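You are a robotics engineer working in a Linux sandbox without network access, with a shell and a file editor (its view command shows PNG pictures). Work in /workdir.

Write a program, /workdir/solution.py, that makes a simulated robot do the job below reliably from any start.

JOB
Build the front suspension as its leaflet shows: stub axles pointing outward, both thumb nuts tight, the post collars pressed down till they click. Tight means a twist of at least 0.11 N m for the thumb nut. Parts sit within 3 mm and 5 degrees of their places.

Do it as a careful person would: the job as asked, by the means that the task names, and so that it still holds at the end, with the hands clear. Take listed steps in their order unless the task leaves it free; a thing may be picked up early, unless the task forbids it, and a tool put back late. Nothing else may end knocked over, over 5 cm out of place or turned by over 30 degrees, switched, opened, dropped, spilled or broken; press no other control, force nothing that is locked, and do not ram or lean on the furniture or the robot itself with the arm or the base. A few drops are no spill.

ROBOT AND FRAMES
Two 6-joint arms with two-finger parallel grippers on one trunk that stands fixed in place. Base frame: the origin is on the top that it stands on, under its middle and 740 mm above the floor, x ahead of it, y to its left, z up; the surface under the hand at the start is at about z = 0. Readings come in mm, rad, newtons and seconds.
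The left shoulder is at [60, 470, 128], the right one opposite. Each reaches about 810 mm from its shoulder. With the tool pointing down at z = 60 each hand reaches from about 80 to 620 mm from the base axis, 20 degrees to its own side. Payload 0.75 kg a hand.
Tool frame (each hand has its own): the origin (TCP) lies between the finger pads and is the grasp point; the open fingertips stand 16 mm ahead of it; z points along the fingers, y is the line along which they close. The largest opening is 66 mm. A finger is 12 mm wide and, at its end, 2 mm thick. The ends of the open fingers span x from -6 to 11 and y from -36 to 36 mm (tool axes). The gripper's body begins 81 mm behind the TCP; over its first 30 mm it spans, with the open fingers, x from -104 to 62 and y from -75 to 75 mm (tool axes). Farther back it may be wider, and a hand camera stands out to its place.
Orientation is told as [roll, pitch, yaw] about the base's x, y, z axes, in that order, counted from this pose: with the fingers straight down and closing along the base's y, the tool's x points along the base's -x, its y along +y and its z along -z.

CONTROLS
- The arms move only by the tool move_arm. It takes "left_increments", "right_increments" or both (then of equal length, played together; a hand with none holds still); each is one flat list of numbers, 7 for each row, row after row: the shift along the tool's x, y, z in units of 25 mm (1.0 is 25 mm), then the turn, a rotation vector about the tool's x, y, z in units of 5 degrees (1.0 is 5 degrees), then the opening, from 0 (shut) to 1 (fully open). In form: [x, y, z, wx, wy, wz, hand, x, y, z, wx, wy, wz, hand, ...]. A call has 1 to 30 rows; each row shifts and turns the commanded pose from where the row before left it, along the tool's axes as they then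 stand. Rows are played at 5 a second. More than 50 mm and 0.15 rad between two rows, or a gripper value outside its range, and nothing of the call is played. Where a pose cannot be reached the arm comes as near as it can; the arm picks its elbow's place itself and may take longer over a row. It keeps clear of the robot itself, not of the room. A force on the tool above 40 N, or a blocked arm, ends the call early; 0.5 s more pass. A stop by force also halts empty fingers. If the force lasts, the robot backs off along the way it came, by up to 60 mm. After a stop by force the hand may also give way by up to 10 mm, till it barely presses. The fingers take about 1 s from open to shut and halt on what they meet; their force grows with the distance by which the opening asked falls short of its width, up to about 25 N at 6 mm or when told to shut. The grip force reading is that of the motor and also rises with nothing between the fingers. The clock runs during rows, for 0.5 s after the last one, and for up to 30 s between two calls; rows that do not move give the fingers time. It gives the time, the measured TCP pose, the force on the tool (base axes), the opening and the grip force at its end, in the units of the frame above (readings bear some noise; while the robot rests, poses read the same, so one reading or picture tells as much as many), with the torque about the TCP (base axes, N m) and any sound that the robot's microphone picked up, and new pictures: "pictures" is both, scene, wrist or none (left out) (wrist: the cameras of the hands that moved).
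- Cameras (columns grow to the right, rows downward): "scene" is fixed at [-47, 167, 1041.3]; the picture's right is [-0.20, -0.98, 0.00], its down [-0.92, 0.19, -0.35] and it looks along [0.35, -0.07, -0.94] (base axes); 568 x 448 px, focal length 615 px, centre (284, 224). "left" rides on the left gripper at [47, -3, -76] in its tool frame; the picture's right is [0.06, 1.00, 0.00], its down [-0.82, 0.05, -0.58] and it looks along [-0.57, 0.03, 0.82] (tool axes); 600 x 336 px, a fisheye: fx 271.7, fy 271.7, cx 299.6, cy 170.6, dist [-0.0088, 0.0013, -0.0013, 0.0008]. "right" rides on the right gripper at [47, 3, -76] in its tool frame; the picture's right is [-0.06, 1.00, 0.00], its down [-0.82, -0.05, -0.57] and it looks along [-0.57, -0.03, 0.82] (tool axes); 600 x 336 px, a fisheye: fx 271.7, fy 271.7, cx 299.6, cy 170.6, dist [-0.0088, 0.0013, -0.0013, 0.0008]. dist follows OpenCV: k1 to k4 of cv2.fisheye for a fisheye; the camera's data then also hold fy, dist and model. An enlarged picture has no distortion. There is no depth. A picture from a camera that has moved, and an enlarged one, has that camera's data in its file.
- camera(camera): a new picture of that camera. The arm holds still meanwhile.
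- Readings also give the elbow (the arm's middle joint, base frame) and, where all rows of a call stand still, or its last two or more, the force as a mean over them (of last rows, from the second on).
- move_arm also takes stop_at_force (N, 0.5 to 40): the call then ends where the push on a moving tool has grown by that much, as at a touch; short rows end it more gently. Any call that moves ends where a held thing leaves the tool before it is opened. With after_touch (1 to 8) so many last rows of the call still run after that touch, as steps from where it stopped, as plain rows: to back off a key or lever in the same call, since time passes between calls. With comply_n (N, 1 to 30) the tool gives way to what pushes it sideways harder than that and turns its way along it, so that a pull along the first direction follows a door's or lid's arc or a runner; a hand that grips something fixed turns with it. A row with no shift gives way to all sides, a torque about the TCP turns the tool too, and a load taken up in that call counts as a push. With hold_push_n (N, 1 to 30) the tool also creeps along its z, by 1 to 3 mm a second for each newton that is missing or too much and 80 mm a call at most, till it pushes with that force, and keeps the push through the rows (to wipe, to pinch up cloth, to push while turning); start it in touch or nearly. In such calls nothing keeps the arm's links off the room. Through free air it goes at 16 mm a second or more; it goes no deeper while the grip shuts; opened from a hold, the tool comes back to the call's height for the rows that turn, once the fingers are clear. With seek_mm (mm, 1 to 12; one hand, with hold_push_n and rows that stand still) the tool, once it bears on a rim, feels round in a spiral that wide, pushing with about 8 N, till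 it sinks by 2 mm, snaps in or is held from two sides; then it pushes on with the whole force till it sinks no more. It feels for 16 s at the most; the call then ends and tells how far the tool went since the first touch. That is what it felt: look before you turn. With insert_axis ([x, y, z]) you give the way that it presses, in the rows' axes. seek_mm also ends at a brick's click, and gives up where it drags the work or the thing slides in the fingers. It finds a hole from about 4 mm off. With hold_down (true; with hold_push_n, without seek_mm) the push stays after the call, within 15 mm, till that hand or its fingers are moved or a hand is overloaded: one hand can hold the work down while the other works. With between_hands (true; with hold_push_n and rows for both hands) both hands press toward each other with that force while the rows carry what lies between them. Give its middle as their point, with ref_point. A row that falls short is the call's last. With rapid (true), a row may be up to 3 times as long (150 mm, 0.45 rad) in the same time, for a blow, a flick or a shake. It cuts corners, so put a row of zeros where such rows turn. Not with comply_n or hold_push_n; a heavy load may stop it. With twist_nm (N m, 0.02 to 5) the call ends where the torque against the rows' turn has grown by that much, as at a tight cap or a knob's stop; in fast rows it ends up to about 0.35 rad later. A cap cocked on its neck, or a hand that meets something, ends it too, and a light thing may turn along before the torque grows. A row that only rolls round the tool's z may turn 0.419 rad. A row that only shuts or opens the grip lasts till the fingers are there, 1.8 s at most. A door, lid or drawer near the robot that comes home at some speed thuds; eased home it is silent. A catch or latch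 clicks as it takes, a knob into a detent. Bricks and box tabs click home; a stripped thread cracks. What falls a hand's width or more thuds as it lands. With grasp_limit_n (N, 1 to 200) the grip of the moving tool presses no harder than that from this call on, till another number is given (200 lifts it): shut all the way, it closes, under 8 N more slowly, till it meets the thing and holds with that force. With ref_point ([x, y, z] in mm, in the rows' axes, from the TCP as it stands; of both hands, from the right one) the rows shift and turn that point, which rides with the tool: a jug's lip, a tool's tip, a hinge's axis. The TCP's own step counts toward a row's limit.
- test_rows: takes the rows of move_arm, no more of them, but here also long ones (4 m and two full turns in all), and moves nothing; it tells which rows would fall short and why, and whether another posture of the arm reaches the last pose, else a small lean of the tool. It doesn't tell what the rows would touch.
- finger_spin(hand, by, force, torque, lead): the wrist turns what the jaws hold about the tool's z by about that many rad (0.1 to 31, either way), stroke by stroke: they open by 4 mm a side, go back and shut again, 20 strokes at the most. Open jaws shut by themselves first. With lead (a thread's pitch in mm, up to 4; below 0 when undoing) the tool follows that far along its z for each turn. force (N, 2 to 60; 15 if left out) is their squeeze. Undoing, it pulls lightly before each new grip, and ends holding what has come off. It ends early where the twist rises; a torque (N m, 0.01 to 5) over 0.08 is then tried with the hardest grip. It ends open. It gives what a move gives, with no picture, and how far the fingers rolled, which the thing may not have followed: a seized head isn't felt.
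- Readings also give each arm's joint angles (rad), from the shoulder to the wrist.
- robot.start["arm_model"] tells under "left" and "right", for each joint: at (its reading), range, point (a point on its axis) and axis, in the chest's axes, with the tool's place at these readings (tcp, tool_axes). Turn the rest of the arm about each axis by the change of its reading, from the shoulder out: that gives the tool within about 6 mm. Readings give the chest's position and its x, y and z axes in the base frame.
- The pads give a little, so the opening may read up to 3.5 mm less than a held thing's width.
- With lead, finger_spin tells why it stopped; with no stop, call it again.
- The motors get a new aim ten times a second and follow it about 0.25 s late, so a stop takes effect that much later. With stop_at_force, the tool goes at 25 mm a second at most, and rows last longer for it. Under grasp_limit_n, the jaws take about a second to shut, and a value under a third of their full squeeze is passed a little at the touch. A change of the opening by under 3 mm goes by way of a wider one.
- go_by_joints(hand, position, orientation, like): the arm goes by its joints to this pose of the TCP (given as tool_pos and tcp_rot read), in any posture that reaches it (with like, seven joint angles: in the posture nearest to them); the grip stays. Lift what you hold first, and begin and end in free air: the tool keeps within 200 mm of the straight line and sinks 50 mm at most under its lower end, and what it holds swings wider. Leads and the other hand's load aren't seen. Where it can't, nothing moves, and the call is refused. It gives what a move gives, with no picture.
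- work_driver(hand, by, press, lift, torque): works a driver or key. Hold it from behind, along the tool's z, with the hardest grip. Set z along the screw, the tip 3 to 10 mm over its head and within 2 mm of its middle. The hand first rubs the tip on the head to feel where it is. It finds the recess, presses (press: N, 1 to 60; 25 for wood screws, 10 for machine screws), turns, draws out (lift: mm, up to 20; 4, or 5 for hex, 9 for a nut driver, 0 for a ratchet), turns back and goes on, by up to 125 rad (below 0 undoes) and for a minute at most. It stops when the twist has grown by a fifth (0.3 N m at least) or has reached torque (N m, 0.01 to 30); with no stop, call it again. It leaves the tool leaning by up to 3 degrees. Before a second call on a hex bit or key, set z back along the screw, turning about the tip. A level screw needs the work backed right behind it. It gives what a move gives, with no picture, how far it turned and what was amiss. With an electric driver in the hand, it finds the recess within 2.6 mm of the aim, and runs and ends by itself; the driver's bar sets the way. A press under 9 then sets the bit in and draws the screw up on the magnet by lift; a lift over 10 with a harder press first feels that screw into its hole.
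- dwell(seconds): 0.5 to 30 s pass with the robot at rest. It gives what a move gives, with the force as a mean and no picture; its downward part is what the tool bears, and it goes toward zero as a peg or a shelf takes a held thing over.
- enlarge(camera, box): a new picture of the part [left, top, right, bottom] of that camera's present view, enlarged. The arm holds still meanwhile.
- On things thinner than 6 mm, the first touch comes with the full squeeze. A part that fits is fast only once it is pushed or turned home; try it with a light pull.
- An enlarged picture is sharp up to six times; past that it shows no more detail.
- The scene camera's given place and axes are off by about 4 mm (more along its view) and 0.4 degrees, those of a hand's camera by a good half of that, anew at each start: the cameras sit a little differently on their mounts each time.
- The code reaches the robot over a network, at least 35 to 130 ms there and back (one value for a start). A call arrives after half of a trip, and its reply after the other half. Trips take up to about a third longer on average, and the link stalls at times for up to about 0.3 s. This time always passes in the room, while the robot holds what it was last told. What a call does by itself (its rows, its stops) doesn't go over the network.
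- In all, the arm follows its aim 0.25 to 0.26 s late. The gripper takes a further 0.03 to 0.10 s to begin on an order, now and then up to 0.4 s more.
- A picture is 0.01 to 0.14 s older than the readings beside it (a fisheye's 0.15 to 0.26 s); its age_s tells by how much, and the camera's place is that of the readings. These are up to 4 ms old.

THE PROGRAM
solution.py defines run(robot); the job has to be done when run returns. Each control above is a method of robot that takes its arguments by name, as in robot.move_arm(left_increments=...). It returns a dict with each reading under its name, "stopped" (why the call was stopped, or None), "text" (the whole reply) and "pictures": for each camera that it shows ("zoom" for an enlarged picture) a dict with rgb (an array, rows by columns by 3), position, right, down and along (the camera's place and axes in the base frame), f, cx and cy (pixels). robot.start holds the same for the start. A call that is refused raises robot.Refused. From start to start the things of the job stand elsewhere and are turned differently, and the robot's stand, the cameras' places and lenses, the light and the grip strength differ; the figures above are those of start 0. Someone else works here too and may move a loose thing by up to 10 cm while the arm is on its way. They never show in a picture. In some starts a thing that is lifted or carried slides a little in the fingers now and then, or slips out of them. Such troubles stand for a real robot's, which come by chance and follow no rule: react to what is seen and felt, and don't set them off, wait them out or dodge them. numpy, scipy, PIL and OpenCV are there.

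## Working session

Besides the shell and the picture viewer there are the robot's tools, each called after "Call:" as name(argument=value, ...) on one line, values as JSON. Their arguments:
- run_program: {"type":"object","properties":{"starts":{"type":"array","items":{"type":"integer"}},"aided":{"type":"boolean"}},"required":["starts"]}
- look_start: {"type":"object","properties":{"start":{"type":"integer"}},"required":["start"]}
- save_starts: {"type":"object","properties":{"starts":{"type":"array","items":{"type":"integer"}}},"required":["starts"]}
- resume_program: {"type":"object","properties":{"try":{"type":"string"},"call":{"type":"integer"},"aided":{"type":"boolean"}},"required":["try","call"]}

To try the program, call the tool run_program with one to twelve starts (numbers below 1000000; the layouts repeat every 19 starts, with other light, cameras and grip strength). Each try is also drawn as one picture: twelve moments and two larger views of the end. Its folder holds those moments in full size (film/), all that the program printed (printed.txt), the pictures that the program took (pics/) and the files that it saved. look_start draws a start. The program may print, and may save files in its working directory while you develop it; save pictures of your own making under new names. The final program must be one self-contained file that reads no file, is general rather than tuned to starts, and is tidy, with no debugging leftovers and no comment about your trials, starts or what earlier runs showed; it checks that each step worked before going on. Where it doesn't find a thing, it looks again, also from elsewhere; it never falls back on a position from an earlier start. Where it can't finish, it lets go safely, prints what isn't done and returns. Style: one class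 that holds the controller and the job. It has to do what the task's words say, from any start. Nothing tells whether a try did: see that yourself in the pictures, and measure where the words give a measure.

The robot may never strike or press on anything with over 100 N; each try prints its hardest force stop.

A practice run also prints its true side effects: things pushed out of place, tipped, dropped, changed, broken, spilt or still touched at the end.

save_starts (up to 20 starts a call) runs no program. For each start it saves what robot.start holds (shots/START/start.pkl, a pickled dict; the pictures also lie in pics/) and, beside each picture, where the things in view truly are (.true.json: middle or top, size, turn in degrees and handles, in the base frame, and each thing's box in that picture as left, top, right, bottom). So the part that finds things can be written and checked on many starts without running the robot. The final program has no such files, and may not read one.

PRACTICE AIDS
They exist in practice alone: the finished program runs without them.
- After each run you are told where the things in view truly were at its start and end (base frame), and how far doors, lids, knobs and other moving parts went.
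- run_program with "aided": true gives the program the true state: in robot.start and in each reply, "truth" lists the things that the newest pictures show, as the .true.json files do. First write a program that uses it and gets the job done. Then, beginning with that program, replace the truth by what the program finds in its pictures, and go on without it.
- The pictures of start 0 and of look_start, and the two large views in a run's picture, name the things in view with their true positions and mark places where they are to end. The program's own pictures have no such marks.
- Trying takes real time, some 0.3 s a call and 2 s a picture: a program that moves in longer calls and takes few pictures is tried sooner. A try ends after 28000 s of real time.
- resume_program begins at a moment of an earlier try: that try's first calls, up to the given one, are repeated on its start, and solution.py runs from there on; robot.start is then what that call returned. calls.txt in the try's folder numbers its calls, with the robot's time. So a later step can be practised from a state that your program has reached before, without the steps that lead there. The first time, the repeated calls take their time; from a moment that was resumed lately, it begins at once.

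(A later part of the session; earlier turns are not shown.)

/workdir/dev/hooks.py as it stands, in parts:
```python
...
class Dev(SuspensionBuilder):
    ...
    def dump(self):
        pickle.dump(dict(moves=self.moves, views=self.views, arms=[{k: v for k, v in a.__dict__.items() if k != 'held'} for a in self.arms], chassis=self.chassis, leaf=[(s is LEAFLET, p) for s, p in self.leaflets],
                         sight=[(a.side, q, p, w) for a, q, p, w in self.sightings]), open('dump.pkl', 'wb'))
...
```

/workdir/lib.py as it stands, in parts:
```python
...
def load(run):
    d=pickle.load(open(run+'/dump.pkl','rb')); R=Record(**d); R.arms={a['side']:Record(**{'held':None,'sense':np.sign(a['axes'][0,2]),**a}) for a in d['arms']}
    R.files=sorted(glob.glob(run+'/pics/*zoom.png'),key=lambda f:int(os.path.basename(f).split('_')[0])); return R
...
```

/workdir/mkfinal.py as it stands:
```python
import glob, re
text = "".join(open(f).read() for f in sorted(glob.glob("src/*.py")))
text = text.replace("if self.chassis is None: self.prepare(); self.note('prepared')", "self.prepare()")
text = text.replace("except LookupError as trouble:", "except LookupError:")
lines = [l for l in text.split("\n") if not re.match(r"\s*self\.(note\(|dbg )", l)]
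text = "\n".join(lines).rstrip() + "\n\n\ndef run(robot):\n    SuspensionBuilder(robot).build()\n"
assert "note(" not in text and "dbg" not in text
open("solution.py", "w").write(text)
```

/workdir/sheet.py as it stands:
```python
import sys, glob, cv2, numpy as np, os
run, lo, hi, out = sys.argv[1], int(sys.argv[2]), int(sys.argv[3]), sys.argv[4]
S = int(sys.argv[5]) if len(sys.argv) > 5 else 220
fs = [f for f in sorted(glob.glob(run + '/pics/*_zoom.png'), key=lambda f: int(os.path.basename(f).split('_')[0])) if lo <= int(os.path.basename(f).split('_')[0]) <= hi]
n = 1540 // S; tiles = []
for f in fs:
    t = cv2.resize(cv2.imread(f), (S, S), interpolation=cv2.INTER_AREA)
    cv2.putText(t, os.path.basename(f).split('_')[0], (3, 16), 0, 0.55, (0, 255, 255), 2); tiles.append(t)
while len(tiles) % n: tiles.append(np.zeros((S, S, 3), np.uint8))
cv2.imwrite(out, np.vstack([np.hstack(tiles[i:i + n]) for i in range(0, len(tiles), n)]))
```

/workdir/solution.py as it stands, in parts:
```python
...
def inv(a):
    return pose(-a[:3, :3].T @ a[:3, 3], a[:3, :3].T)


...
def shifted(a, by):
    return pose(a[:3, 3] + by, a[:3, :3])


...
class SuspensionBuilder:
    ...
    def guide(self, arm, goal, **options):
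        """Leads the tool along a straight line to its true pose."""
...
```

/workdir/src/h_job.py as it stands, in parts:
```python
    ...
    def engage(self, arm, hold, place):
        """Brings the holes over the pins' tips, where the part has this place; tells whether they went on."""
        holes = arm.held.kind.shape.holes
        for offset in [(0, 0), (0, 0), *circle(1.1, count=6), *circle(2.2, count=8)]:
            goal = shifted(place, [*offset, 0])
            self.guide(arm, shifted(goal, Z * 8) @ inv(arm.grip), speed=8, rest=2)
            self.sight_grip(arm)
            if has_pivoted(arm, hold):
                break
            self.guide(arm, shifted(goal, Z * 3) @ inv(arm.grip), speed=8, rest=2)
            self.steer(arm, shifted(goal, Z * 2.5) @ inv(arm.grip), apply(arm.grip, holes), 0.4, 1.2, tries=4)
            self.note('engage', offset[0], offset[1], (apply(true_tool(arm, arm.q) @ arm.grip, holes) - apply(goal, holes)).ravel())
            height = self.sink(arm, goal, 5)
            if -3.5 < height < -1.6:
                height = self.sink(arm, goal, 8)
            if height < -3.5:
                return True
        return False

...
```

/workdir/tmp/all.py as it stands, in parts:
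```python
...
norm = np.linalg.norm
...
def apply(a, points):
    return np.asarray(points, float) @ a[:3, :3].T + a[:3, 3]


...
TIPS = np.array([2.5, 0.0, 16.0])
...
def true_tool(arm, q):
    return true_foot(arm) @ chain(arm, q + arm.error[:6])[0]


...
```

View /workdir/tmp/s159.png

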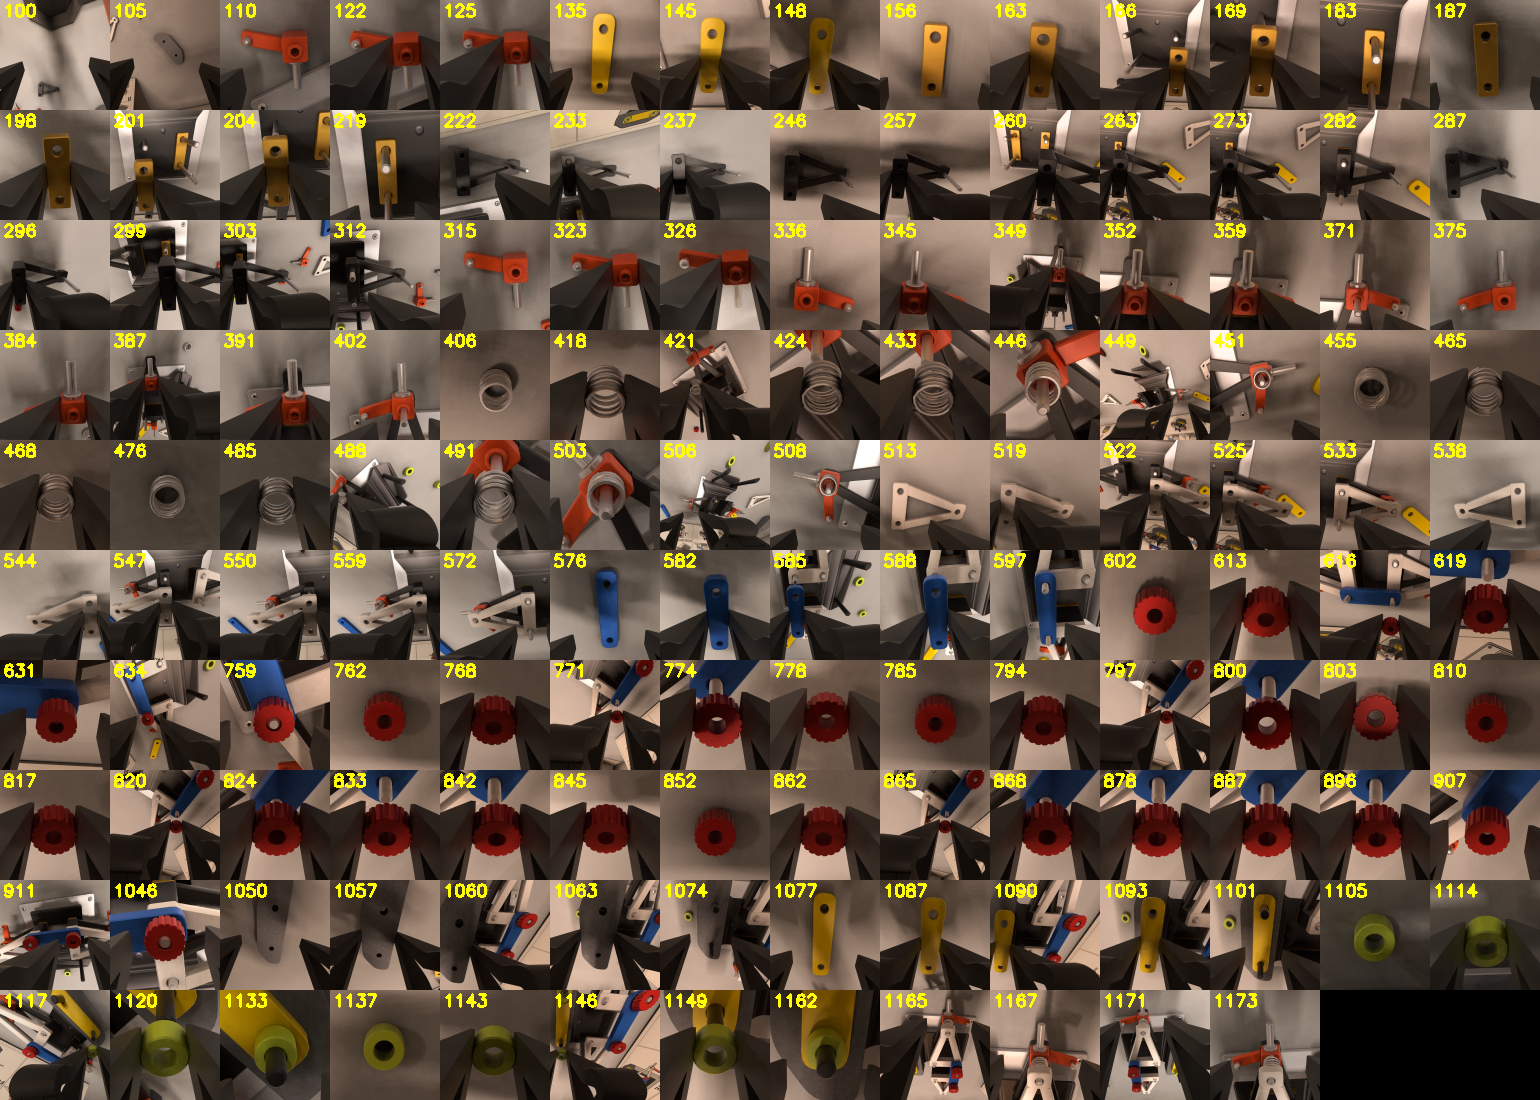

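View /workdir/tmp/s146.png

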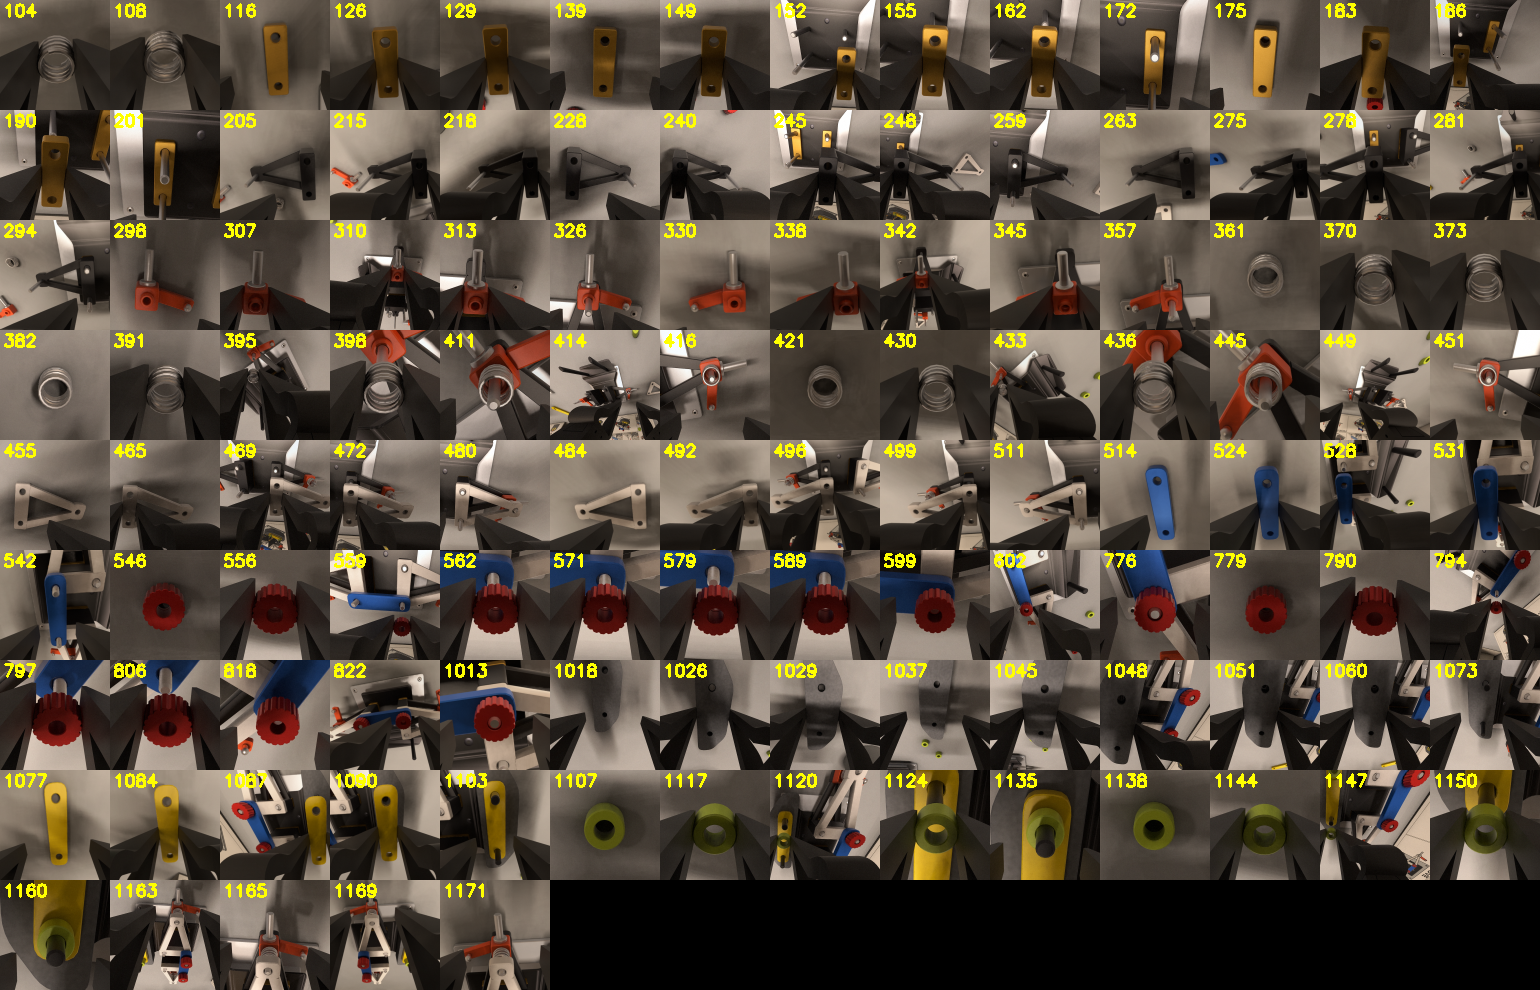

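```bash
cd /workdir && python sheet.py runs/038_start159 760 910 tmp/s159b.png 256 && grep -n -E "^(7[2-4][0-9]|75[0-9]) " runs/038_start159/calls.txt | cut -c1-120 | head -40; python - <<'EOF'
import json,numpy as np
for n in (768,771,774,778,794,797,800,803,817,820,824,833,842,862,865,868):
    j=json.load(open(f'/workdir/runs/038_start159/pics/{n}_zoom.json'))
    print(n,np.round(j['position'],1),np.round(j['along'],2),round(j['f']))
EOF
```

```text
720:720 1289.9 s move_arm
721:721 1290.9 s move_arm
722:722 1291.9 s move_arm
723:723 1293.7 s move_arm
724:724 1296.7 s move_arm
725:725 1297.8 s dwell
726:726 1297.8 s enlarge
727:727 1299.9 s move_arm
728:728 1301.5 s move_arm
729:729 1302.8 s move_arm
730:730 1304.2 s move_arm
731:731 1305.6 s move_arm
732:732 1306.6 s move_arm
733:733 1308.6 s move_arm
734:734 1309.6 s dwell
735:735 1309.7 s enlarge
736:736 1315.3 s move_arm
737:737 1316.4 s dwell
738:738 1316.4 s enlarge
739:739 1318.2 s move_arm
740:740 1319.3 s dwell
741:741 1319.3 s enlarge
742:742 1324.3 s move_arm
743:743 1325.3 s dwell
744:744 1325.4 s enlarge
745:745 1328.7 s move_arm
746:746 1329.6 s move_arm
747:747 1330.6 s move_arm
748:748 1332.4 s move_arm
749:749 1336.0 s move_arm
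750:750 1337.0 s dwell
751:751 1337.1 s enlarge
752:752 1339.0 s move_arm
753:753 1340.4 s move_arm
754:754 1342.0 s move_arm
755:755 1343.0 s move_arm
756:756 1345.0 s move_arm
757:757 1346.0 s dwell
758:758 1346.1 s enlarge
759:759 1351.4 s move_arm
768 [144.6 211.1 124.5] [ 0.66  0.06 -0.75] 1509
771 [355.5  32.6 189.5] [ 0.37 -0.61 -0.7 ] 401
774 [350.2  41.4 185.6] [ 0.37 -0.6  -0.7 ] 1650
778 [162.  214.7 117.9] [ 0.5   0.05 -0.87] 1532
794 [144.4 219.2 120.1] [ 0.67  0.01 -0.75] 1513
797 [354.3  33.6 186.5] [ 0.36 -0.61 -0.71] 402
800 [349.5  40.9 183.7] [ 0.37 -0.61 -0.7 ] 1652
803 [186.1 216.5 126.5] [ 0.29  0.01 -0.96] 1522
817 [150.5 217.3 117.5] [ 0.66  0.02 -0.75] 1509
820 [354.   32.5 187.8] [ 0.37 -0.6  -0.71] 403
824 [350.1  40.4 180.3] [ 0.37 -0.6  -0.71] 1630
833 [349.5  41.7 189.7] [ 0.38 -0.62 -0.68] 1628
842 [348.7  43.4 185.9] [ 0.4  -0.63 -0.66] 1628
862 [150.2 220.9 118.4] [ 0.66 -0.02 -0.75] 1509
865 [353.5  31.7 188.6] [ 0.36 -0.6  -0.71] 403
868 [351.   40.6 182. ] [ 0.36 -0.6  -0.72] 1650
```

View /workdir/tmp/s159b.png

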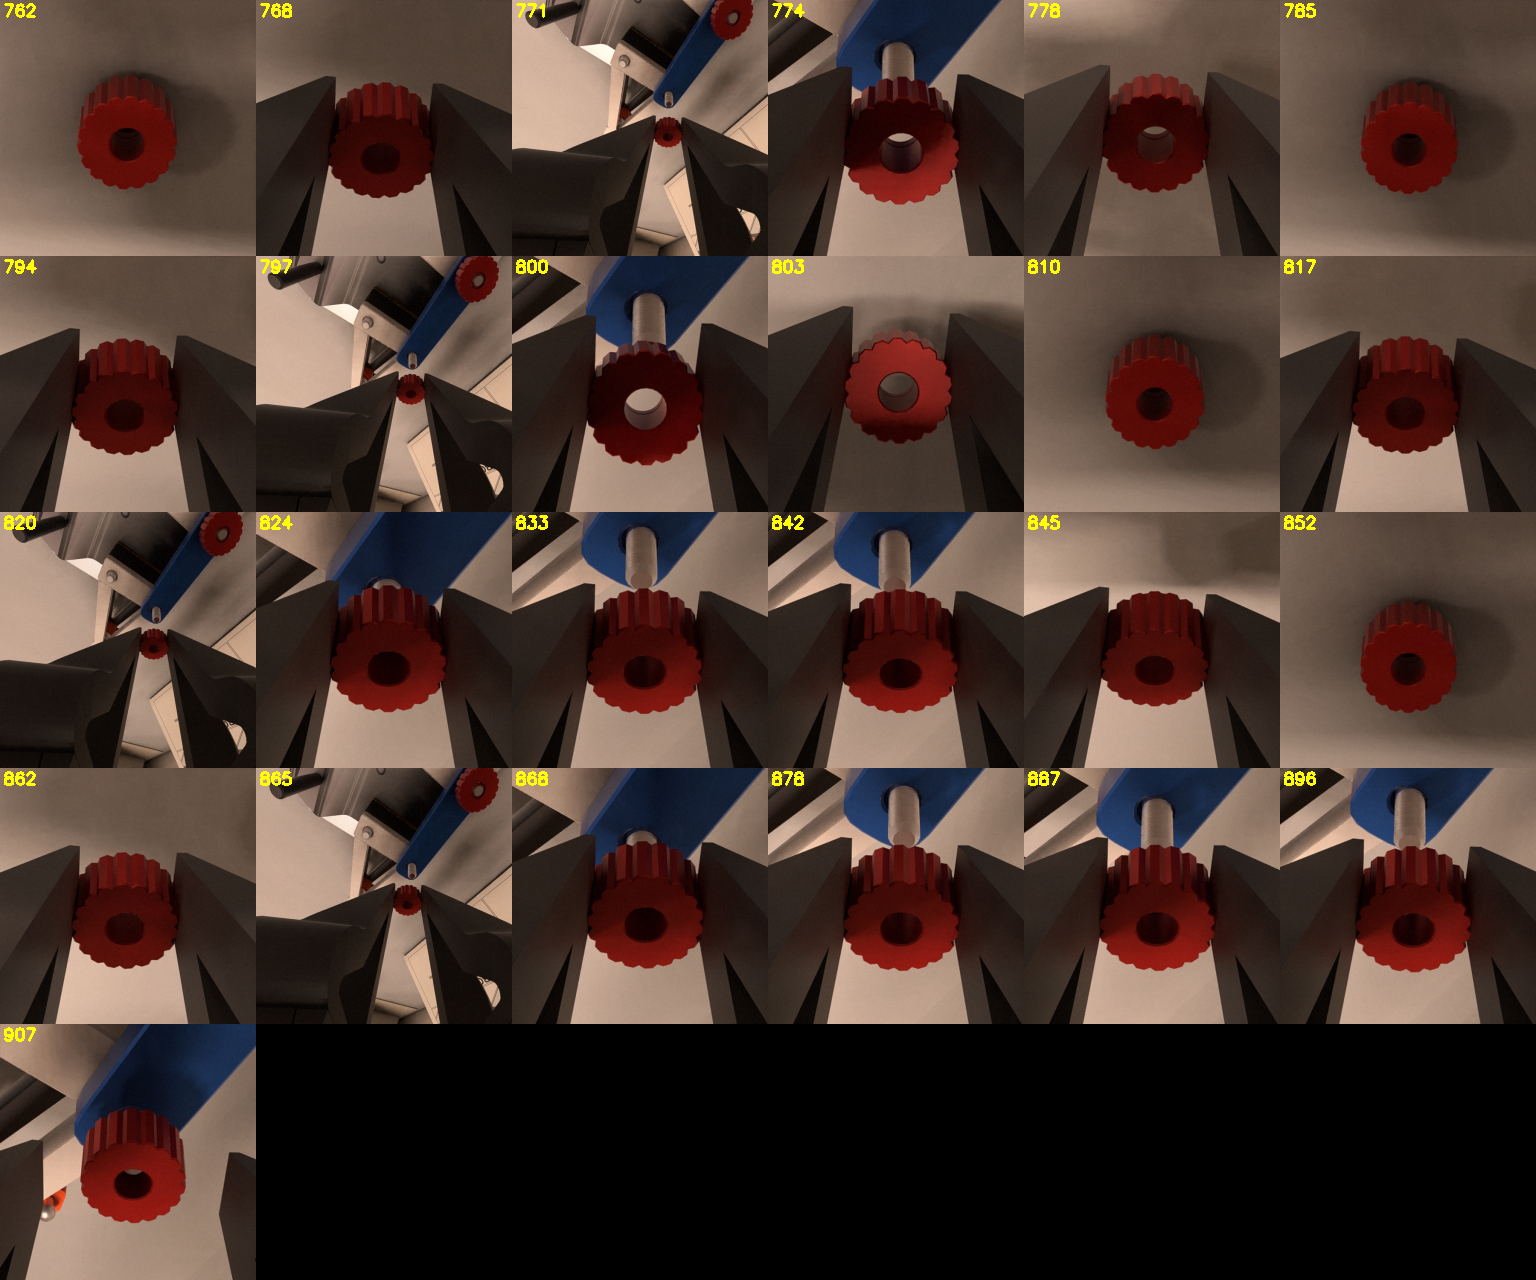

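```bash
cd /workdir && export OMP_NUM_THREADS=1 && ls runs/*/dump.pkl | cut -d/ -f2 | cut -c1-3 | uniq -c | tail -8; python - <<'EOF'
import sys; sys.path.insert(0,'/workdir')
from lib import *
R=load('runs/036_start133')
print(R.views[60].keys(), vars(R).keys())
print({k:(v if k!='parts' else None) for k,v in R.views[60].items()})
EOF
cat dev/*.py 2>/dev/null | head -90; grep -n "def leaflet_steps" -A32 src/*.py
```

```text
      8 028
     12 029
      1 030
     12 031
     12 032
     12 033
      1 034
     12 036
dict_keys(['side', 'q', 'f', 'centre', 'width', 'tag', 'error', 'held', 'grip', 'chassis', 'call', 'parts']) dict_keys(['moves', 'views', 'arms', 'chassis', 'leaf', 'sight', 'files'])
{'side': 'left', 'q': array([ 0.97,  0.72,  0.9 , -0.01,  1.52, -0.59]), 'f': 966.8, 'centre': array([161.1, 430.3]), 'width': 13.3, 'tag': '', 'error': array([-0.02,  0.  ,  0.  ,  0.02,  0.01, -0.02, -2.52,  0.29, -0.39, -0.  ,  0.  ,  0.  ,  0.21,  2.44, -0.13, -0.  , -0.  ]), 'held': 'right steering block', 'grip': array([[ 0.  ,  1.  , -0.01,  3.23],
       [ 1.  , -0.  , -0.  ,  0.06],
       [-0.  , -0.01, -1.  , 21.67],
       [ 0.  ,  0.  ,  0.  ,  1.  ]]), 'chassis': array([[  1.  ,  -0.02,   0.  , 371.25],
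       [  0.02,   1.  ,   0.  , 116.41],
       [  0.  ,   0.  ,   1.  ,   0.  ],
       [  0.  ,   0.  ,   0.  ,   1.  ]]), 'call': 306, 'parts': None}
import numpy as np, cv2, pickle, time
from scipy.spatial.transform import Rotation as Rot
np.set_printoptions(precision=3,suppress=True,linewidth=200)
DOWN=np.diag([-1.,1,-1])
def rv(v): return Rot.from_rotvec(v).as_matrix()
def lg(R): return Rot.from_matrix(R).as_rotvec()
def ori(r=0,p=0,y=0): return Rot.from_euler('xyz',[r,p,y]).as_matrix()@DOWN
class Arm:
    def __init__(s,robot,side):
        s.robot,s.side=robot,side
        s.take(robot.start); s.cp,s.cR=s.p.copy(),s.R.copy(); s.grip=1.0
        s.log=[]
    def take(s,r):
        s.r=r
        s.p=np.array(r[s.side+'_tool_pos']); s.R=ori(*r[s.side+'_tcp_rot']); s.q=np.array(r[s.side+'_joint angles'])
        s.f=np.array(r[s.side+'_force'])
    def rows(s,p,R,step=30,turn=0.12,grip=None,n=None):
        g=s.grip if grip is None else grip
        w=lg(s.cR.T@R)
        n=n or max(1,int(np.ceil(max(np.linalg.norm(p-s.cp)/step,np.linalg.norm(w)/turn))))
        out=[];Rk=s.cR
        for k in range(n):
            out.append(list(Rk.T@(p-s.cp)/n/25)+list(np.degrees(w/n)/5)+[g]); Rk=Rk@rv(w/n)
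        s.cp,s.cR,s.grip=np.array(p,float),R,g
        return out
    def play(s,rows,**k):
        for i in range(0,len(rows),30):
            r=s.robot.move_arm(**{s.side+'_increments':[float(x) for row in rows[i:i+30] for x in row]},**k)
        s.take(r); s.log.append((s.cp.copy(),s.cR.copy(),{k:v for k,v in r.items() if k not in('pictures','text')}))
        return r
    def go(s,p,R=None,step=30,turn=0.12,grip=None,n=None,**k):
        return s.play(s.rows(np.array(p,float),s.cR if R is None else R,step,turn,grip,n),**k)
    def show(s,tag=''):
        print(tag,'cmd',s.cp,'err',s.p-s.cp,'rot',np.degrees(lg(s.R@s.cR.T)),'q',s.q,'f',s.f,s.r['stopped'] or '')

import pickle, time, os, glob
np.set_printoptions(precision=2, suppress=True, linewidth=250)
LOG = open('log.txt', 'w')
T0 = time.time()
def say(*a):
    print('%4.0f %3.0f c%d v%d' % (B.reply['time_s'], time.process_time(), B.robot.n, len(B.views) - 1), *['%.2f' % x if isinstance(x, float) else x for x in a], file=LOG, flush=True)
class Counter:
    def __init__(self, robot): self.r, self.n, self.start, self.Refused = robot, 0, robot.start, robot.Refused
    def __getattr__(self, name):
        def f(**a):
            self.n += 1
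            return getattr(self.r, name)(**a)
        return f
class Dev(SuspensionBuilder):
    views = []
    tag = ''
    def note(self, *a): self.save() if a[0] == 'step' else self.report() if a[0] == 'prepared' else say(*a)
    def look(self, arm, points=None, frame=None):
        v = super().look(arm, points, frame)
        v.n = len(self.views)
        self.views.append(dict(side=arm.side, q=v.q, f=v.f, centre=v.centre, width=arm.width, tag=self.tag, error=arm.error.copy(),
                               held=arm.held and arm.held.kind.name, grip=arm.grip, chassis=self.chassis, call=self.robot.n,
                               parts=[(p.kind.name, p.place, p.fitted) for p in self.parts]))
        return v
    def survey(self, kinds, around=None):
        self.tag = 'survey'; super().survey(kinds, around); self.tag = ''; say('surveyed; missing', [p.kind.name for p in self.parts if p.place is None])
    def call(self, control, **a):
        r = super().call(control, **a)
        if r['stopped'] or 'out of reach' in r['text']: say('STOP', control, r['stopped'], [l for l in r['text'].split('\n') if 'reach' in l])
        snd = [l for l in r['text'].split('\n') if any(w in l.lower() for w in ('sound', 'click', 'thud', 'crack', 'microph', 'heard'))]
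        if snd: say('SOUND', snd, {k: v for k, v in r.items() if 'sound' in k})
        return r
    moves = []
    def glide(self, arm, waypoints, **o):
        rec = dict(side=arm.side, q0=arm.q.copy(), c0=arm.command.copy(), band=arm.band.copy(), goal=np.array(waypoints[-1]) if len(waypoints) else None, o=o, n=self.robot.n + 1, tag=self.tag, held=bool(arm.held))
        r = super().glide(arm, waypoints, **o)
        self.moves.append({**rec, 'q1': arm.q.copy(), 'c1': arm.command.copy(), 'F': self.reply[arm.side + '_force'], 'T': self.reply[arm.side + '_torque']})
        return r
    def state(self):
        ix = lambda x, L: next((k for k, y in enumerate(L) if y is x), None)
        return dict(arms=[{**a.__dict__, 'held': ix(a.held, self.parts)} for a in self.arms], chassis=self.chassis, cov=self.covariance, leaf=[(s is LEAFLET, p) for s, p in self.leaflets], strays=self.strays,
                    sight=[(a.side, q, p, w) for a, q, p, w in self.sightings], parts=[{k: v for k, v in p.__dict__.items() if k != 'kind'} for p in self.parts],
                    steps=[ix(s.part, self.parts) for s in self.steps], active=ix(self.active, self.arms))
    def save(self):
        os.makedirs('st', exist_ok=True); pickle.dump(self.state(), open('st/%d.pkl' % self.robot.n, 'wb')); say('SAVED')
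    def restore(self, f):
        d = pickle.load(open(f, 'rb')); self.robot.n = int(os.path.basename(f)[:-4])
        self.arms = [Record(**{'sense': np.sign(a['axes'][0, 2]), **a, 'held': None if a['held'] is None else self.parts[a['held']]}) for a in d['arms']]
        self.chassis, self.covariance = d['chassis'], d['cov']
        self.leaflets = [(LEAFLET if s else LEAFLET_ZONE, p) for s, p in d.get('leaf', [])]; self.strays = d['strays']
        self.sightings = [(self.arms[s == 'right'], q, p, w) for s, q, p, w in d['sight']]
        for p, e in zip(self.parts, d['parts']): p.__dict__.update(e)
        for s, k in zip(self.steps, d['steps']): s.part = None if k is None else self.parts[k]
        self.active = None if d['active'] is None else self.arms[d['active']]
    def dump(self):
src/b_shapes.py:143:def leaflet_steps():
src/b_shapes.py-144-    sides = (1, -1)
src/b_shapes.py-145-    steps = [step_of(RISER, (0, 24 * side, 23), 0, 70) for side in sides]
src/b_shapes.py-146-    lowers = {side: step_of(LOWER, (0, 24 * side, 31), 90 - 90 * side, 62) for side in sides}
src/b_shapes.py-147-    steps += lowers.values()
src/b_shapes.py-148-    steps += [step_of(STEERING[side], (0, 58, 8), 90 - 90 * side, 37, lowers[side]) for side in sides]
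src/b_shapes.py-149-    steps += [step_of(SPRING, (0, 58, 22), 0, 23, lowers[side]) for side in sides]
src/b_shapes.py-150-    steps += [step_of(UPPER, (0, 0, 35), 0, 27, lowers[side]) for side in sides]
src/b_shapes.py-151-    steps += [step_of(BRACE, (16, 0, 74), 90, 19)] + [step_of(NUT, (16, 24 * side, 82), 0, 11) for side in sides]
src/b_shapes.py-152-    steps += [step_of(FOAM, (-62, 0, 23), 0, 55), step_of(PLATE, (-62, 0, 45), 90, 33)]
src/b_shapes.py-153-    return steps + [step_of(COLLAR, (-62, 30 * side, 53), 0, 25) for side in sides]
src/b_shapes.py-154-
src/b_shapes.py-155-
src/b_shapes.py-156-def turns_of(kind, gap):
src/b_shapes.py-157-    """The turns about the vertical that leave a part as it looks; for a round one, every gap degrees."""
src/b_shapes.py-158-    return [pose(yaw=yaw) for yaw in rad(np.arange(0, 360, kind.likeness or gap))]
src/b_shapes.py-159-
src/b_shapes.py-160-
src/b_shapes.py-161-def attitudes_of(kind):
src/b_shapes.py-162-    """Turns that tip a part every way in which it looks different, some 22 degrees apart."""
src/b_shapes.py-163-    for tilt in rad(np.arange(0, 91 if kind.reversible else 181, 22.5)):
src/b_shapes.py-164-        count = max(1, round(kind.likeness / 22.5 * np.sin(tilt)))
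src/b_shapes.py-165-        yield from (turn(tilt * turn(Z * way) @ X) for way in np.arange(count) * rad(kind.likeness) / count)
src/b_shapes.py-166-
src/b_shapes.py-167-
src/b_shapes.py-168-def tipped(kind, place):
src/b_shapes.py-169-    """By what angle a part at this place is off standing upright."""
src/b_shapes.py-170-    return min(tilt_of(place), np.pi - tilt_of(place) if kind.reversible else np.pi)
src/b_shapes.py-171-
src/b_shapes.py-172-
src/b_shapes.py-173-def has_hue(kind, tint):
src/b_shapes.py-174-    coloured = norm(tint[..., :2], axis=-1) > 0.22
src/b_shapes.py-175-    return coloured & (unit(tint[..., :2]) @ unit(kind.tint) > 0.86) if kind.tint.any() else ~coloured
```

```bash
cd /workdir && export OMP_NUM_THREADS=1 && cat > /tmp/h1.py <<'EOF'
import sys; sys.path.insert(0,'/workdir')
from lib import *
rows=[]
for run in sorted(glob.glob('runs/03[1-6]_start*')):
    if not os.path.exists(run+'/dump.pkl'): continue
    try: R=load(run)
    except Exception as e: print(run,e); continue
    M=R.moves
    for k,m in enumerate(M):
        # first move of engage: speed 8, rest 2, held, preceded by a travel (rest 3) while held
        if m['held'] and m['o']=={'speed':8,'rest':2} and k and M[k-1]['held'] and M[k-1]['o']=={'rest':3} and m['goal'] is not None:
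            arm=R.arms[m['side']]; h=M[k-1]
            v=[v for v in R.views if v['call']<=m['n'] and v['held']]
            if not v: continue
            v=v[-1]
            if len(arm.error)!=17: continue
            P=lambda q:apply(true_tool(arm,q),TIPS)
            rows.append((run[5:],m['n'],v['held'],m['side'],P(h['q1'])-P(h['goal']),P(m['q1'])-P(m['goal']),P(m['goal'])-P(h['goal']),np.degrees(m['goal'][2]),m,h))
print(len(rows))
import collections
for kind in sorted({r[2] for r in rows}):
    a=np.array([r[4][2] for r in rows if r[2]==kind]); b=np.array([r[5][2] for r in rows if r[2]==kind]); c=np.array([r[6][2] for r in rows if r[2]==kind])
    print('%-22s n=%3d hover dz pct'%(kind,len(a)),np.percentile(a,[0,5,50,95,100]),' first dz',np.percentile(b,[0,5,50,95,100]),'planned',np.percentile(c,[0,50,100]))
for r in sorted(rows,key=lambda r:r[5][2])[:14]:
    print(r[:4],r[4],r[5],r[6],'elbow %.0f'%r[7]); m,h=r[8:]
    print('     hover q1-goal',1000*(h['q1']-h['goal']),'lag',1000*(h['q1']-h['c1']),'band',1000*h['band'][:,1:3].ravel(),'\n     first q1-goal',1000*(m['q1']-m['goal']),'lag',1000*(m['q1']-m['c1']),'band',1000*m['band'][:,1:3].ravel(),'dq',1000*(m['goal']-m['q0']))
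EOF
python /tmp/h1.py
```

```text
567
bumper plate           n= 23 hover dz pct [-7.28 -4.25  0.8   5.2   5.48]  first dz [-6.1  -4.95 -0.74  4.71  5.18] planned [-4.29 -4.06 -1.08]
cross brace            n= 28 hover dz pct [-7.79 -6.34 -2.45  5.51  7.28]  first dz [-9.42 -8.62 -3.67  0.97  2.15] planned [-3.91 -3.61 -3.11]
foam bumper            n= 23 hover dz pct [-4.56 -4.1  -1.52  3.44  4.44]  first dz [-6.75 -4.4  -0.63  3.24  4.05] planned [-4.12 -4.01 -3.53]
kingpin spring         n= 73 hover dz pct [-7.59 -5.21 -0.47  3.34  4.91]  first dz [-11.06  -4.18  -0.8    1.52   3.  ] planned [-4.68 -4.2  -3.58]
left steering block    n= 41 hover dz pct [-6.64 -5.02 -1.99  1.92  3.3 ]  first dz [-5.39 -4.66 -0.94  1.26  3.36] planned [-4.81 -4.04 -3.54]
lower wishbone         n= 88 hover dz pct [-7.46 -6.53 -2.91  3.84  9.4 ]  first dz [-8.5  -7.61 -2.16  1.39  5.31] planned [-4.15 -3.82 -0.68]
post collar            n= 46 hover dz pct [-4.59 -3.89 -0.96  4.44  5.67]  first dz [-5.73 -4.59 -0.81  1.91  3.92] planned [-4.26 -3.86 -3.62]
right steering block   n= 40 hover dz pct [-5.96 -4.93 -0.92  5.35  5.45]  first dz [-9.32 -8.94 -1.72  3.27  4.47] planned [-5.03 -4.18 -0.51]
riser block            n= 92 hover dz pct [-8.46 -5.4  -1.16  5.01  9.14]  first dz [-10.04  -8.84  -3.03   2.4    3.95] planned [-4.33 -3.85 -0.64]
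thumb nut              n= 52 hover dz pct [-9.4  -7.28 -1.34  3.76  4.38]  first dz [-7.9  -6.25 -0.88  2.62  3.47] planned [-4.14 -3.8  -0.95]
upper wishbone         n= 61 hover dz pct [-8.59 -7.01 -3.6   0.87  4.71]  first dz [-7.65 -6.66 -2.99  1.8   3.36] planned [-4.17 -3.84 -0.82]
('033_start106', 382, 'kingpin spring', 'right') [-1.21 -0.65  0.03] [  1.17  -1.36 -11.06] [-5.78 -7.27 -3.81] elbow 43
     hover q1-goal [ 3.3  -8.7  16.56 -5.76 -7.56 11.43] lag [ -0.24   2.21  28.72  -4.45 -12.37  12.57] band [10.91 -7.34 39.82 12.16] 
     first q1-goal [ -1.97  25.41 -14.13  -1.55  12.08  -4.9 ] lag [  0.78  63.06 -18.97  -3.7   12.22   2.23] band [ 5.69 -4.84 37.65 18.16] dq [ -0.86 -65.55 136.64   8.85 -75.91  -9.75]
('032_start96', 218, 'riser block', 'left') [ 0.22 -0.7  -3.32] [ -0.83   0.03 -10.04] [-9.65  0.32 -3.96] elbow 34
     hover q1-goal [ -2.66  16.2  -20.9    8.03   9.96  -5.16] lag [ -5.75  20.75 -15.83   8.48  16.64 -10.73] band [ 4.55 -8.37 33.12  5.07] 
     first q1-goal [ 1.45 12.78  8.89 -0.46 -7.04  1.54] lag [-3.24 48.41 -1.98  4.8   7.61 -7.12] band [ 10.55 -10.87  35.62  -0.93] dq [ 17.82 -75.11 147.39 -10.8  -75.09  28.22]
('036_start132', 160, 'riser block', 'left') [-0.41  1.33 -5.29] [-0.41  0.   -9.66] [-9.8   0.27 -3.61] elbow 48
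     hover q1-goal [-0.51  5.17  8.83  0.16 -2.47 -6.33] lag [-3.94  1.36 19.67 -4.86 -3.46 -6.14] band [-3.81 -2.86 26.47 10.85] 
     first q1-goal [ 1.76 19.55 -2.69 -2.51  0.52 -1.82] lag [-1.98 47.31 -3.34 -3.75  7.97 -5.43] band [-0.71 -0.65 27.76 16.14] dq [ 17.21 -32.55  52.93  -2.21 -32.82  18.77]
('036_start131', 448, 'cross brace', 'right') [-0.48 -0.61  2.13] [-0.83  0.02 -9.42] [  0.08 -10.18  -3.63] elbow 40
     hover q1-goal [ 1.48  0.45 -8.36 -3.74 10.02  2.59] lag [ 0.08 36.9  -4.48  1.48  6.89  2.15] band [ 1.09  3.88 36.45 15.35] 
     first q1-goal [ 2.86 12.1   7.85 -4.53 -6.69 -1.43] lag [ 2.35 48.82  6.71 -0.13 -3.82 -0.32] band [ 1.21 -1.14 36.72 13.26] dq [-12.59 -70.86 152.65   7.33 -84.4  -16.3 ]
('036_start132', 296, 'right steering block', 'left') [-1.58  0.99 -4.92] [-0.2   0.1  -9.32] [ 0.02 10.17 -4.49] elbow 41
     hover q1-goal [  1.53  -9.24  33.72   0.96 -20.29   0.84] lag [ -1.31  23.73  31.41  -0.48 -10.29  -1.6 ] band [-4.64 -2.31 32.97  9.35] 
     first q1-goal [-0.44 14.26  3.57  2.   -5.41  3.72] lag [ 2.65 41.69  7.26  1.13  0.74  1.78] band [-6.95  3.69 27.42 11.85] dq [ -7.63 -55.56 103.12  -2.32 -46.1  -15.83]
('033_start114', 279, 'right steering block', 'left') [2.71 0.93 2.36] [ 0.66  1.01 -9.31] [ 0.29  9.88 -3.86] elbow 52
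     hover q1-goal [ -6.14   5.52 -17.91   2.84  13.1   -4.  ] lag [ -3.43  28.5  -20.56   0.95  18.45  -0.3 ] band [ 7.81 -2.65 43.98 13.1 ] 
     first q1-goal [-2.59 18.45 -2.06  1.4   0.73 -5.91] lag [  1.51  62.43 -10.71  -0.53  12.08   2.46] band [ 7.81 -8.65 43.98 10.6 ] dq [ -7.34 -51.79 113.64   3.22 -67.79 -12.54]
('033_start112', 114, 'riser block', 'right') [-1.95  0.82 -4.86] [-0.7   0.25 -9.23] [-10.    -0.18  -4.09] elbow 44
     hover q1-goal [ 4.46  7.09  3.15 -1.89 -1.56  3.53] lag [ 2.9   7.74 16.7   0.25 -5.63  4.03] band [ 0.65 -3.32 29.43 13.54] 
     first q1-goal [ 0.88 17.37 -0.99  1.07 -0.66 -3.57] lag [-4.35 48.57 -3.53 -1.35  5.8  -4.32] band [ 4.9  -2.53 31.2  15.44] dq [ 10.83 -49.05  88.42   1.13 -49.52  12.41]
('032_start94', 158, 'riser block', 'left') [-0.38  0.65 -3.97] [-0.92  0.93 -9.06] [-9.39  0.21 -3.44] elbow 47
     hover q1-goal [ 0.7   8.69 -2.25 -1.45  4.52 -1.06] lag [-3.17 11.07  9.14 -3.83 -2.03 -4.26] band [ 2.38 -1.99 29.32 11.39] 
     first q1-goal [-0.04 12.84  7.97  2.1  -3.79 -0.53] lag [-3.49 44.34  5.42  2.95 -2.79 -4.36] band [ 7.59 -2.55 31.49 10.04] dq [ 15.59 -36.22  63.89  -1.17 -40.64  12.44]
('032_start93', 305, 'riser block', 'right') [ 2.02 -0.92 -3.22] [ 0.41  0.18 -9.02] [-9.88  0.02 -3.83] elbow 43
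     hover q1-goal [ -2.04  14.63 -16.49  -4.97  10.93   1.16] lag [  3.4   21.63 -10.02  -2.     9.32   5.79] band [ 7.   -6.85 34.37  6.47] 
     first q1-goal [-1.3  16.4   0.05  2.12 -4.01 -2.58] lag [-2.13 53.27 -9.3  -0.14  5.73 -1.81] band [13.   -9.35 36.87  0.47] dq [ 17.36 -51.53  97.88   4.29 -53.81  14.8 ]
('032_start91', 733, 'cross brace', 'right') [-1.2  -2.12  7.28] [-0.78 -1.01 -8.93] [  0.26 -10.7   -3.87] elbow 40
     hover q1-goal [  1.58 -31.01  34.73  -5.32 -13.88   0.01] lag [  1.08   0.31  42.26  -7.25 -18.73   2.48] band [-1.97  7.52 31.33 24.26] 
     first q1-goal [  1.21   6.73  16.26  -2.94 -10.01   0.09] lag [  5.41  32.06  29.78  -5.53 -20.86   2.57] band [-4.47 13.52 25.33 26.76] dq [-13.53 -38.32 107.43   7.96 -58.56 -14.86]
('032_start94', 292, 'right steering block', 'left') [-0.77  2.7   2.02] [-1.53  1.71 -8.92] [ 0.07 10.2  -4.33] elbow 40
     hover q1-goal [  0.38 -21.26  33.5   -2.44 -11.58  -1.75] lag [ -2.68  17.94  34.94  -2.03 -17.48  -5.75] band [ 6.36  1.44 39.2  15.49] 
     first q1-goal [ 1.97  9.33 10.88 -1.69 -2.01  5.66] lag [  3.5   42.53  18.32  -3.89 -12.06   1.22] band [ 3.86  7.44 33.2  17.99] dq [ -6.55 -43.93 103.22   1.02 -52.99 -12.66]
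('033_start100', 117, 'riser block', 'right') [-0.65 -0.39 -2.16] [-0.22 -0.82 -8.69] [-10.2    0.01  -4.05] elbow 58
     hover q1-goal [-0.43  3.28  1.46  2.7   1.2  -4.58] lag [-2.37  4.95 13.96  1.75 -6.62 -6.52] band [ 1.68 -3.66 29.92 12.49] 
     first q1-goal [-1.34 17.67 -1.79  1.87  3.41 -1.56] lag [-3.53 48.4  -5.08  2.54  4.11 -6.24] band [ 3.64 -3.29 30.73 13.37] dq [ 17.52 -27.1   54.55  -4.2  -34.04  22.34]
('036_start128', 155, 'riser block', 'left') [ 0.27  1.47 -4.14] [-0.43  1.16 -8.63] [-0.28  0.3  -1.23] elbow 31
     hover q1-goal [-1.33  9.92 -4.9  -1.79  7.06  0.47] lag [-3.67  8.69 11.53 -0.38  0.5   3.37] band [-1.22 -2.68 38.17 16.43] 
     first q1-goal [ -0.91   5.38  18.94   0.67 -10.6    1.75] lag [-4.05 46.03 15.03  1.91 -8.14 -3.55] band [ 4.73 -3.91 40.65 13.49] dq [  1.95 -15.55  19.81  -0.38 -15.43   2.83]
('033_start111', 125, 'riser block', 'left') [ 2.65  2.37 -5.54] [ 0.44  0.06 -8.58] [-9.74  0.17 -3.61] elbow 57
     hover q1-goal [-5.84  9.86  1.32 -1.11  2.41 -0.44] lag [-5.93  9.45 11.7   1.14 -0.5  -0.97] band [-0.4  -4.   29.48 10.38] 
     first q1-goal [ 0.84 19.25 -5.11 -3.38  2.26 -5.  ] lag [-2.75 51.19 -8.78  0.55  9.47 -5.79] band [ 5.51 -3.67 31.94 11.17] dq [ 23.58 -29.12  44.73  -1.55 -29.16  19.63]
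```

```bash
cd /workdir && export OMP_NUM_THREADS=1 && cat >> /tmp/h1.py <<'EOF'
print('-----')
out=[]
for run in sorted(glob.glob('runs/03[1-6]_start*')):
    if not os.path.exists(run+'/dump.pkl'): continue
    R=load(run); M=R.moves
    for k,m in enumerate(M[:-2]):
        if m['held'] and m['o']=={'speed':8,'rest':2} and k and M[k-1]['held'] and M[k-1]['o']=={'rest':3} and m['goal'] is not None:
            arm=R.arms[m['side']]; n=M[k+1]
            if n['o']!={'speed':8,'rest':2}: continue
            P=lambda q:apply(true_tool(arm,q),TIPS)
            out.append([(P(m['q1'])-P(m['goal']))[2],(P(n['q1'])-P(n['goal']))[2],norm((P(n['q1'])-P(n['goal']))[:2]),(P(n['goal'])-P(n['q0']))[2],np.degrees(m['goal'][2]),norm((P(m['q1'])-P(m['goal']))[:2])])
out=np.array(out); pc=[0,1,5,25,50,75,95,99,100]
print('first dz',np.percentile(out[:,0],pc), (out[:,0]<-7.5).mean())
print('first dxy',np.percentile(out[:,5],pc))
down=out[out[:,3]<-2]
print('second dz (descents)',len(down),np.percentile(down[:,1],pc))
print('second dz (others)',np.percentile(out[out[:,3]>=-2][:,1],pc))
print('second dxy',np.percentile(out[:,2],pc))
print('elbow',np.percentile(out[:,4],pc))
EOF
python /tmp/h1.py | sed -n '/-----/,$p'
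```

```text
-----
first dz [-11.06  -9.26  -7.74  -4.01  -1.61  -0.07   2.38   3.98   5.31] 0.0564373897707231
first dxy [0.09 0.12 0.24 0.65 1.06 1.63 2.54 3.21 5.01]
second dz (descents) 366 [-8.83 -4.85 -2.   -0.5   0.49  1.64  3.21  4.37  5.59]
second dz (others) [-9.   -6.95 -5.5  -3.41 -2.02 -0.86  1.26  2.23  3.77]
second dxy [0.01 0.1  0.21 0.48 0.75 1.12 1.71 2.19 4.32]
elbow [ 26.16  29.56  36.51  50.46  66.75  79.54  95.93 108.22 114.07]
```

```bash
cd /workdir && export OMP_NUM_THREADS=1 && python - <<'EOF'
p='src/h_job.py'; s=open(p).read()
old='''        """Brings the holes over the pins' tips, where the part has this place; tells whether they went on."""
        holes = arm.held.kind.shape.holes
'''
new='''        """Brings the holes over the pins' tips, where the part has this place; tells whether they went on."""
        holes = arm.held.kind.shape.holes
        self.guide(arm, shifted(place, Z * 15) @ inv(arm.grip), speed=8, rest=2)  # high, as the arm sags when reaching
'''
assert s.count(old)==1; open(p,'w').write(s.replace(old,new))
EOF
python mkfinal.py && python -m py_compile solution.py && rm -rf __pycache__; awk 'length>120' solution.py; diff old/solution_038.py solution.py; cp solution.py old/solution_039.py
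```

```text
1753a1754
>         self.guide(arm, shifted(place, Z * 15) @ inv(arm.grip), speed=8, rest=2)  # high, as the arm sags when reaching
```

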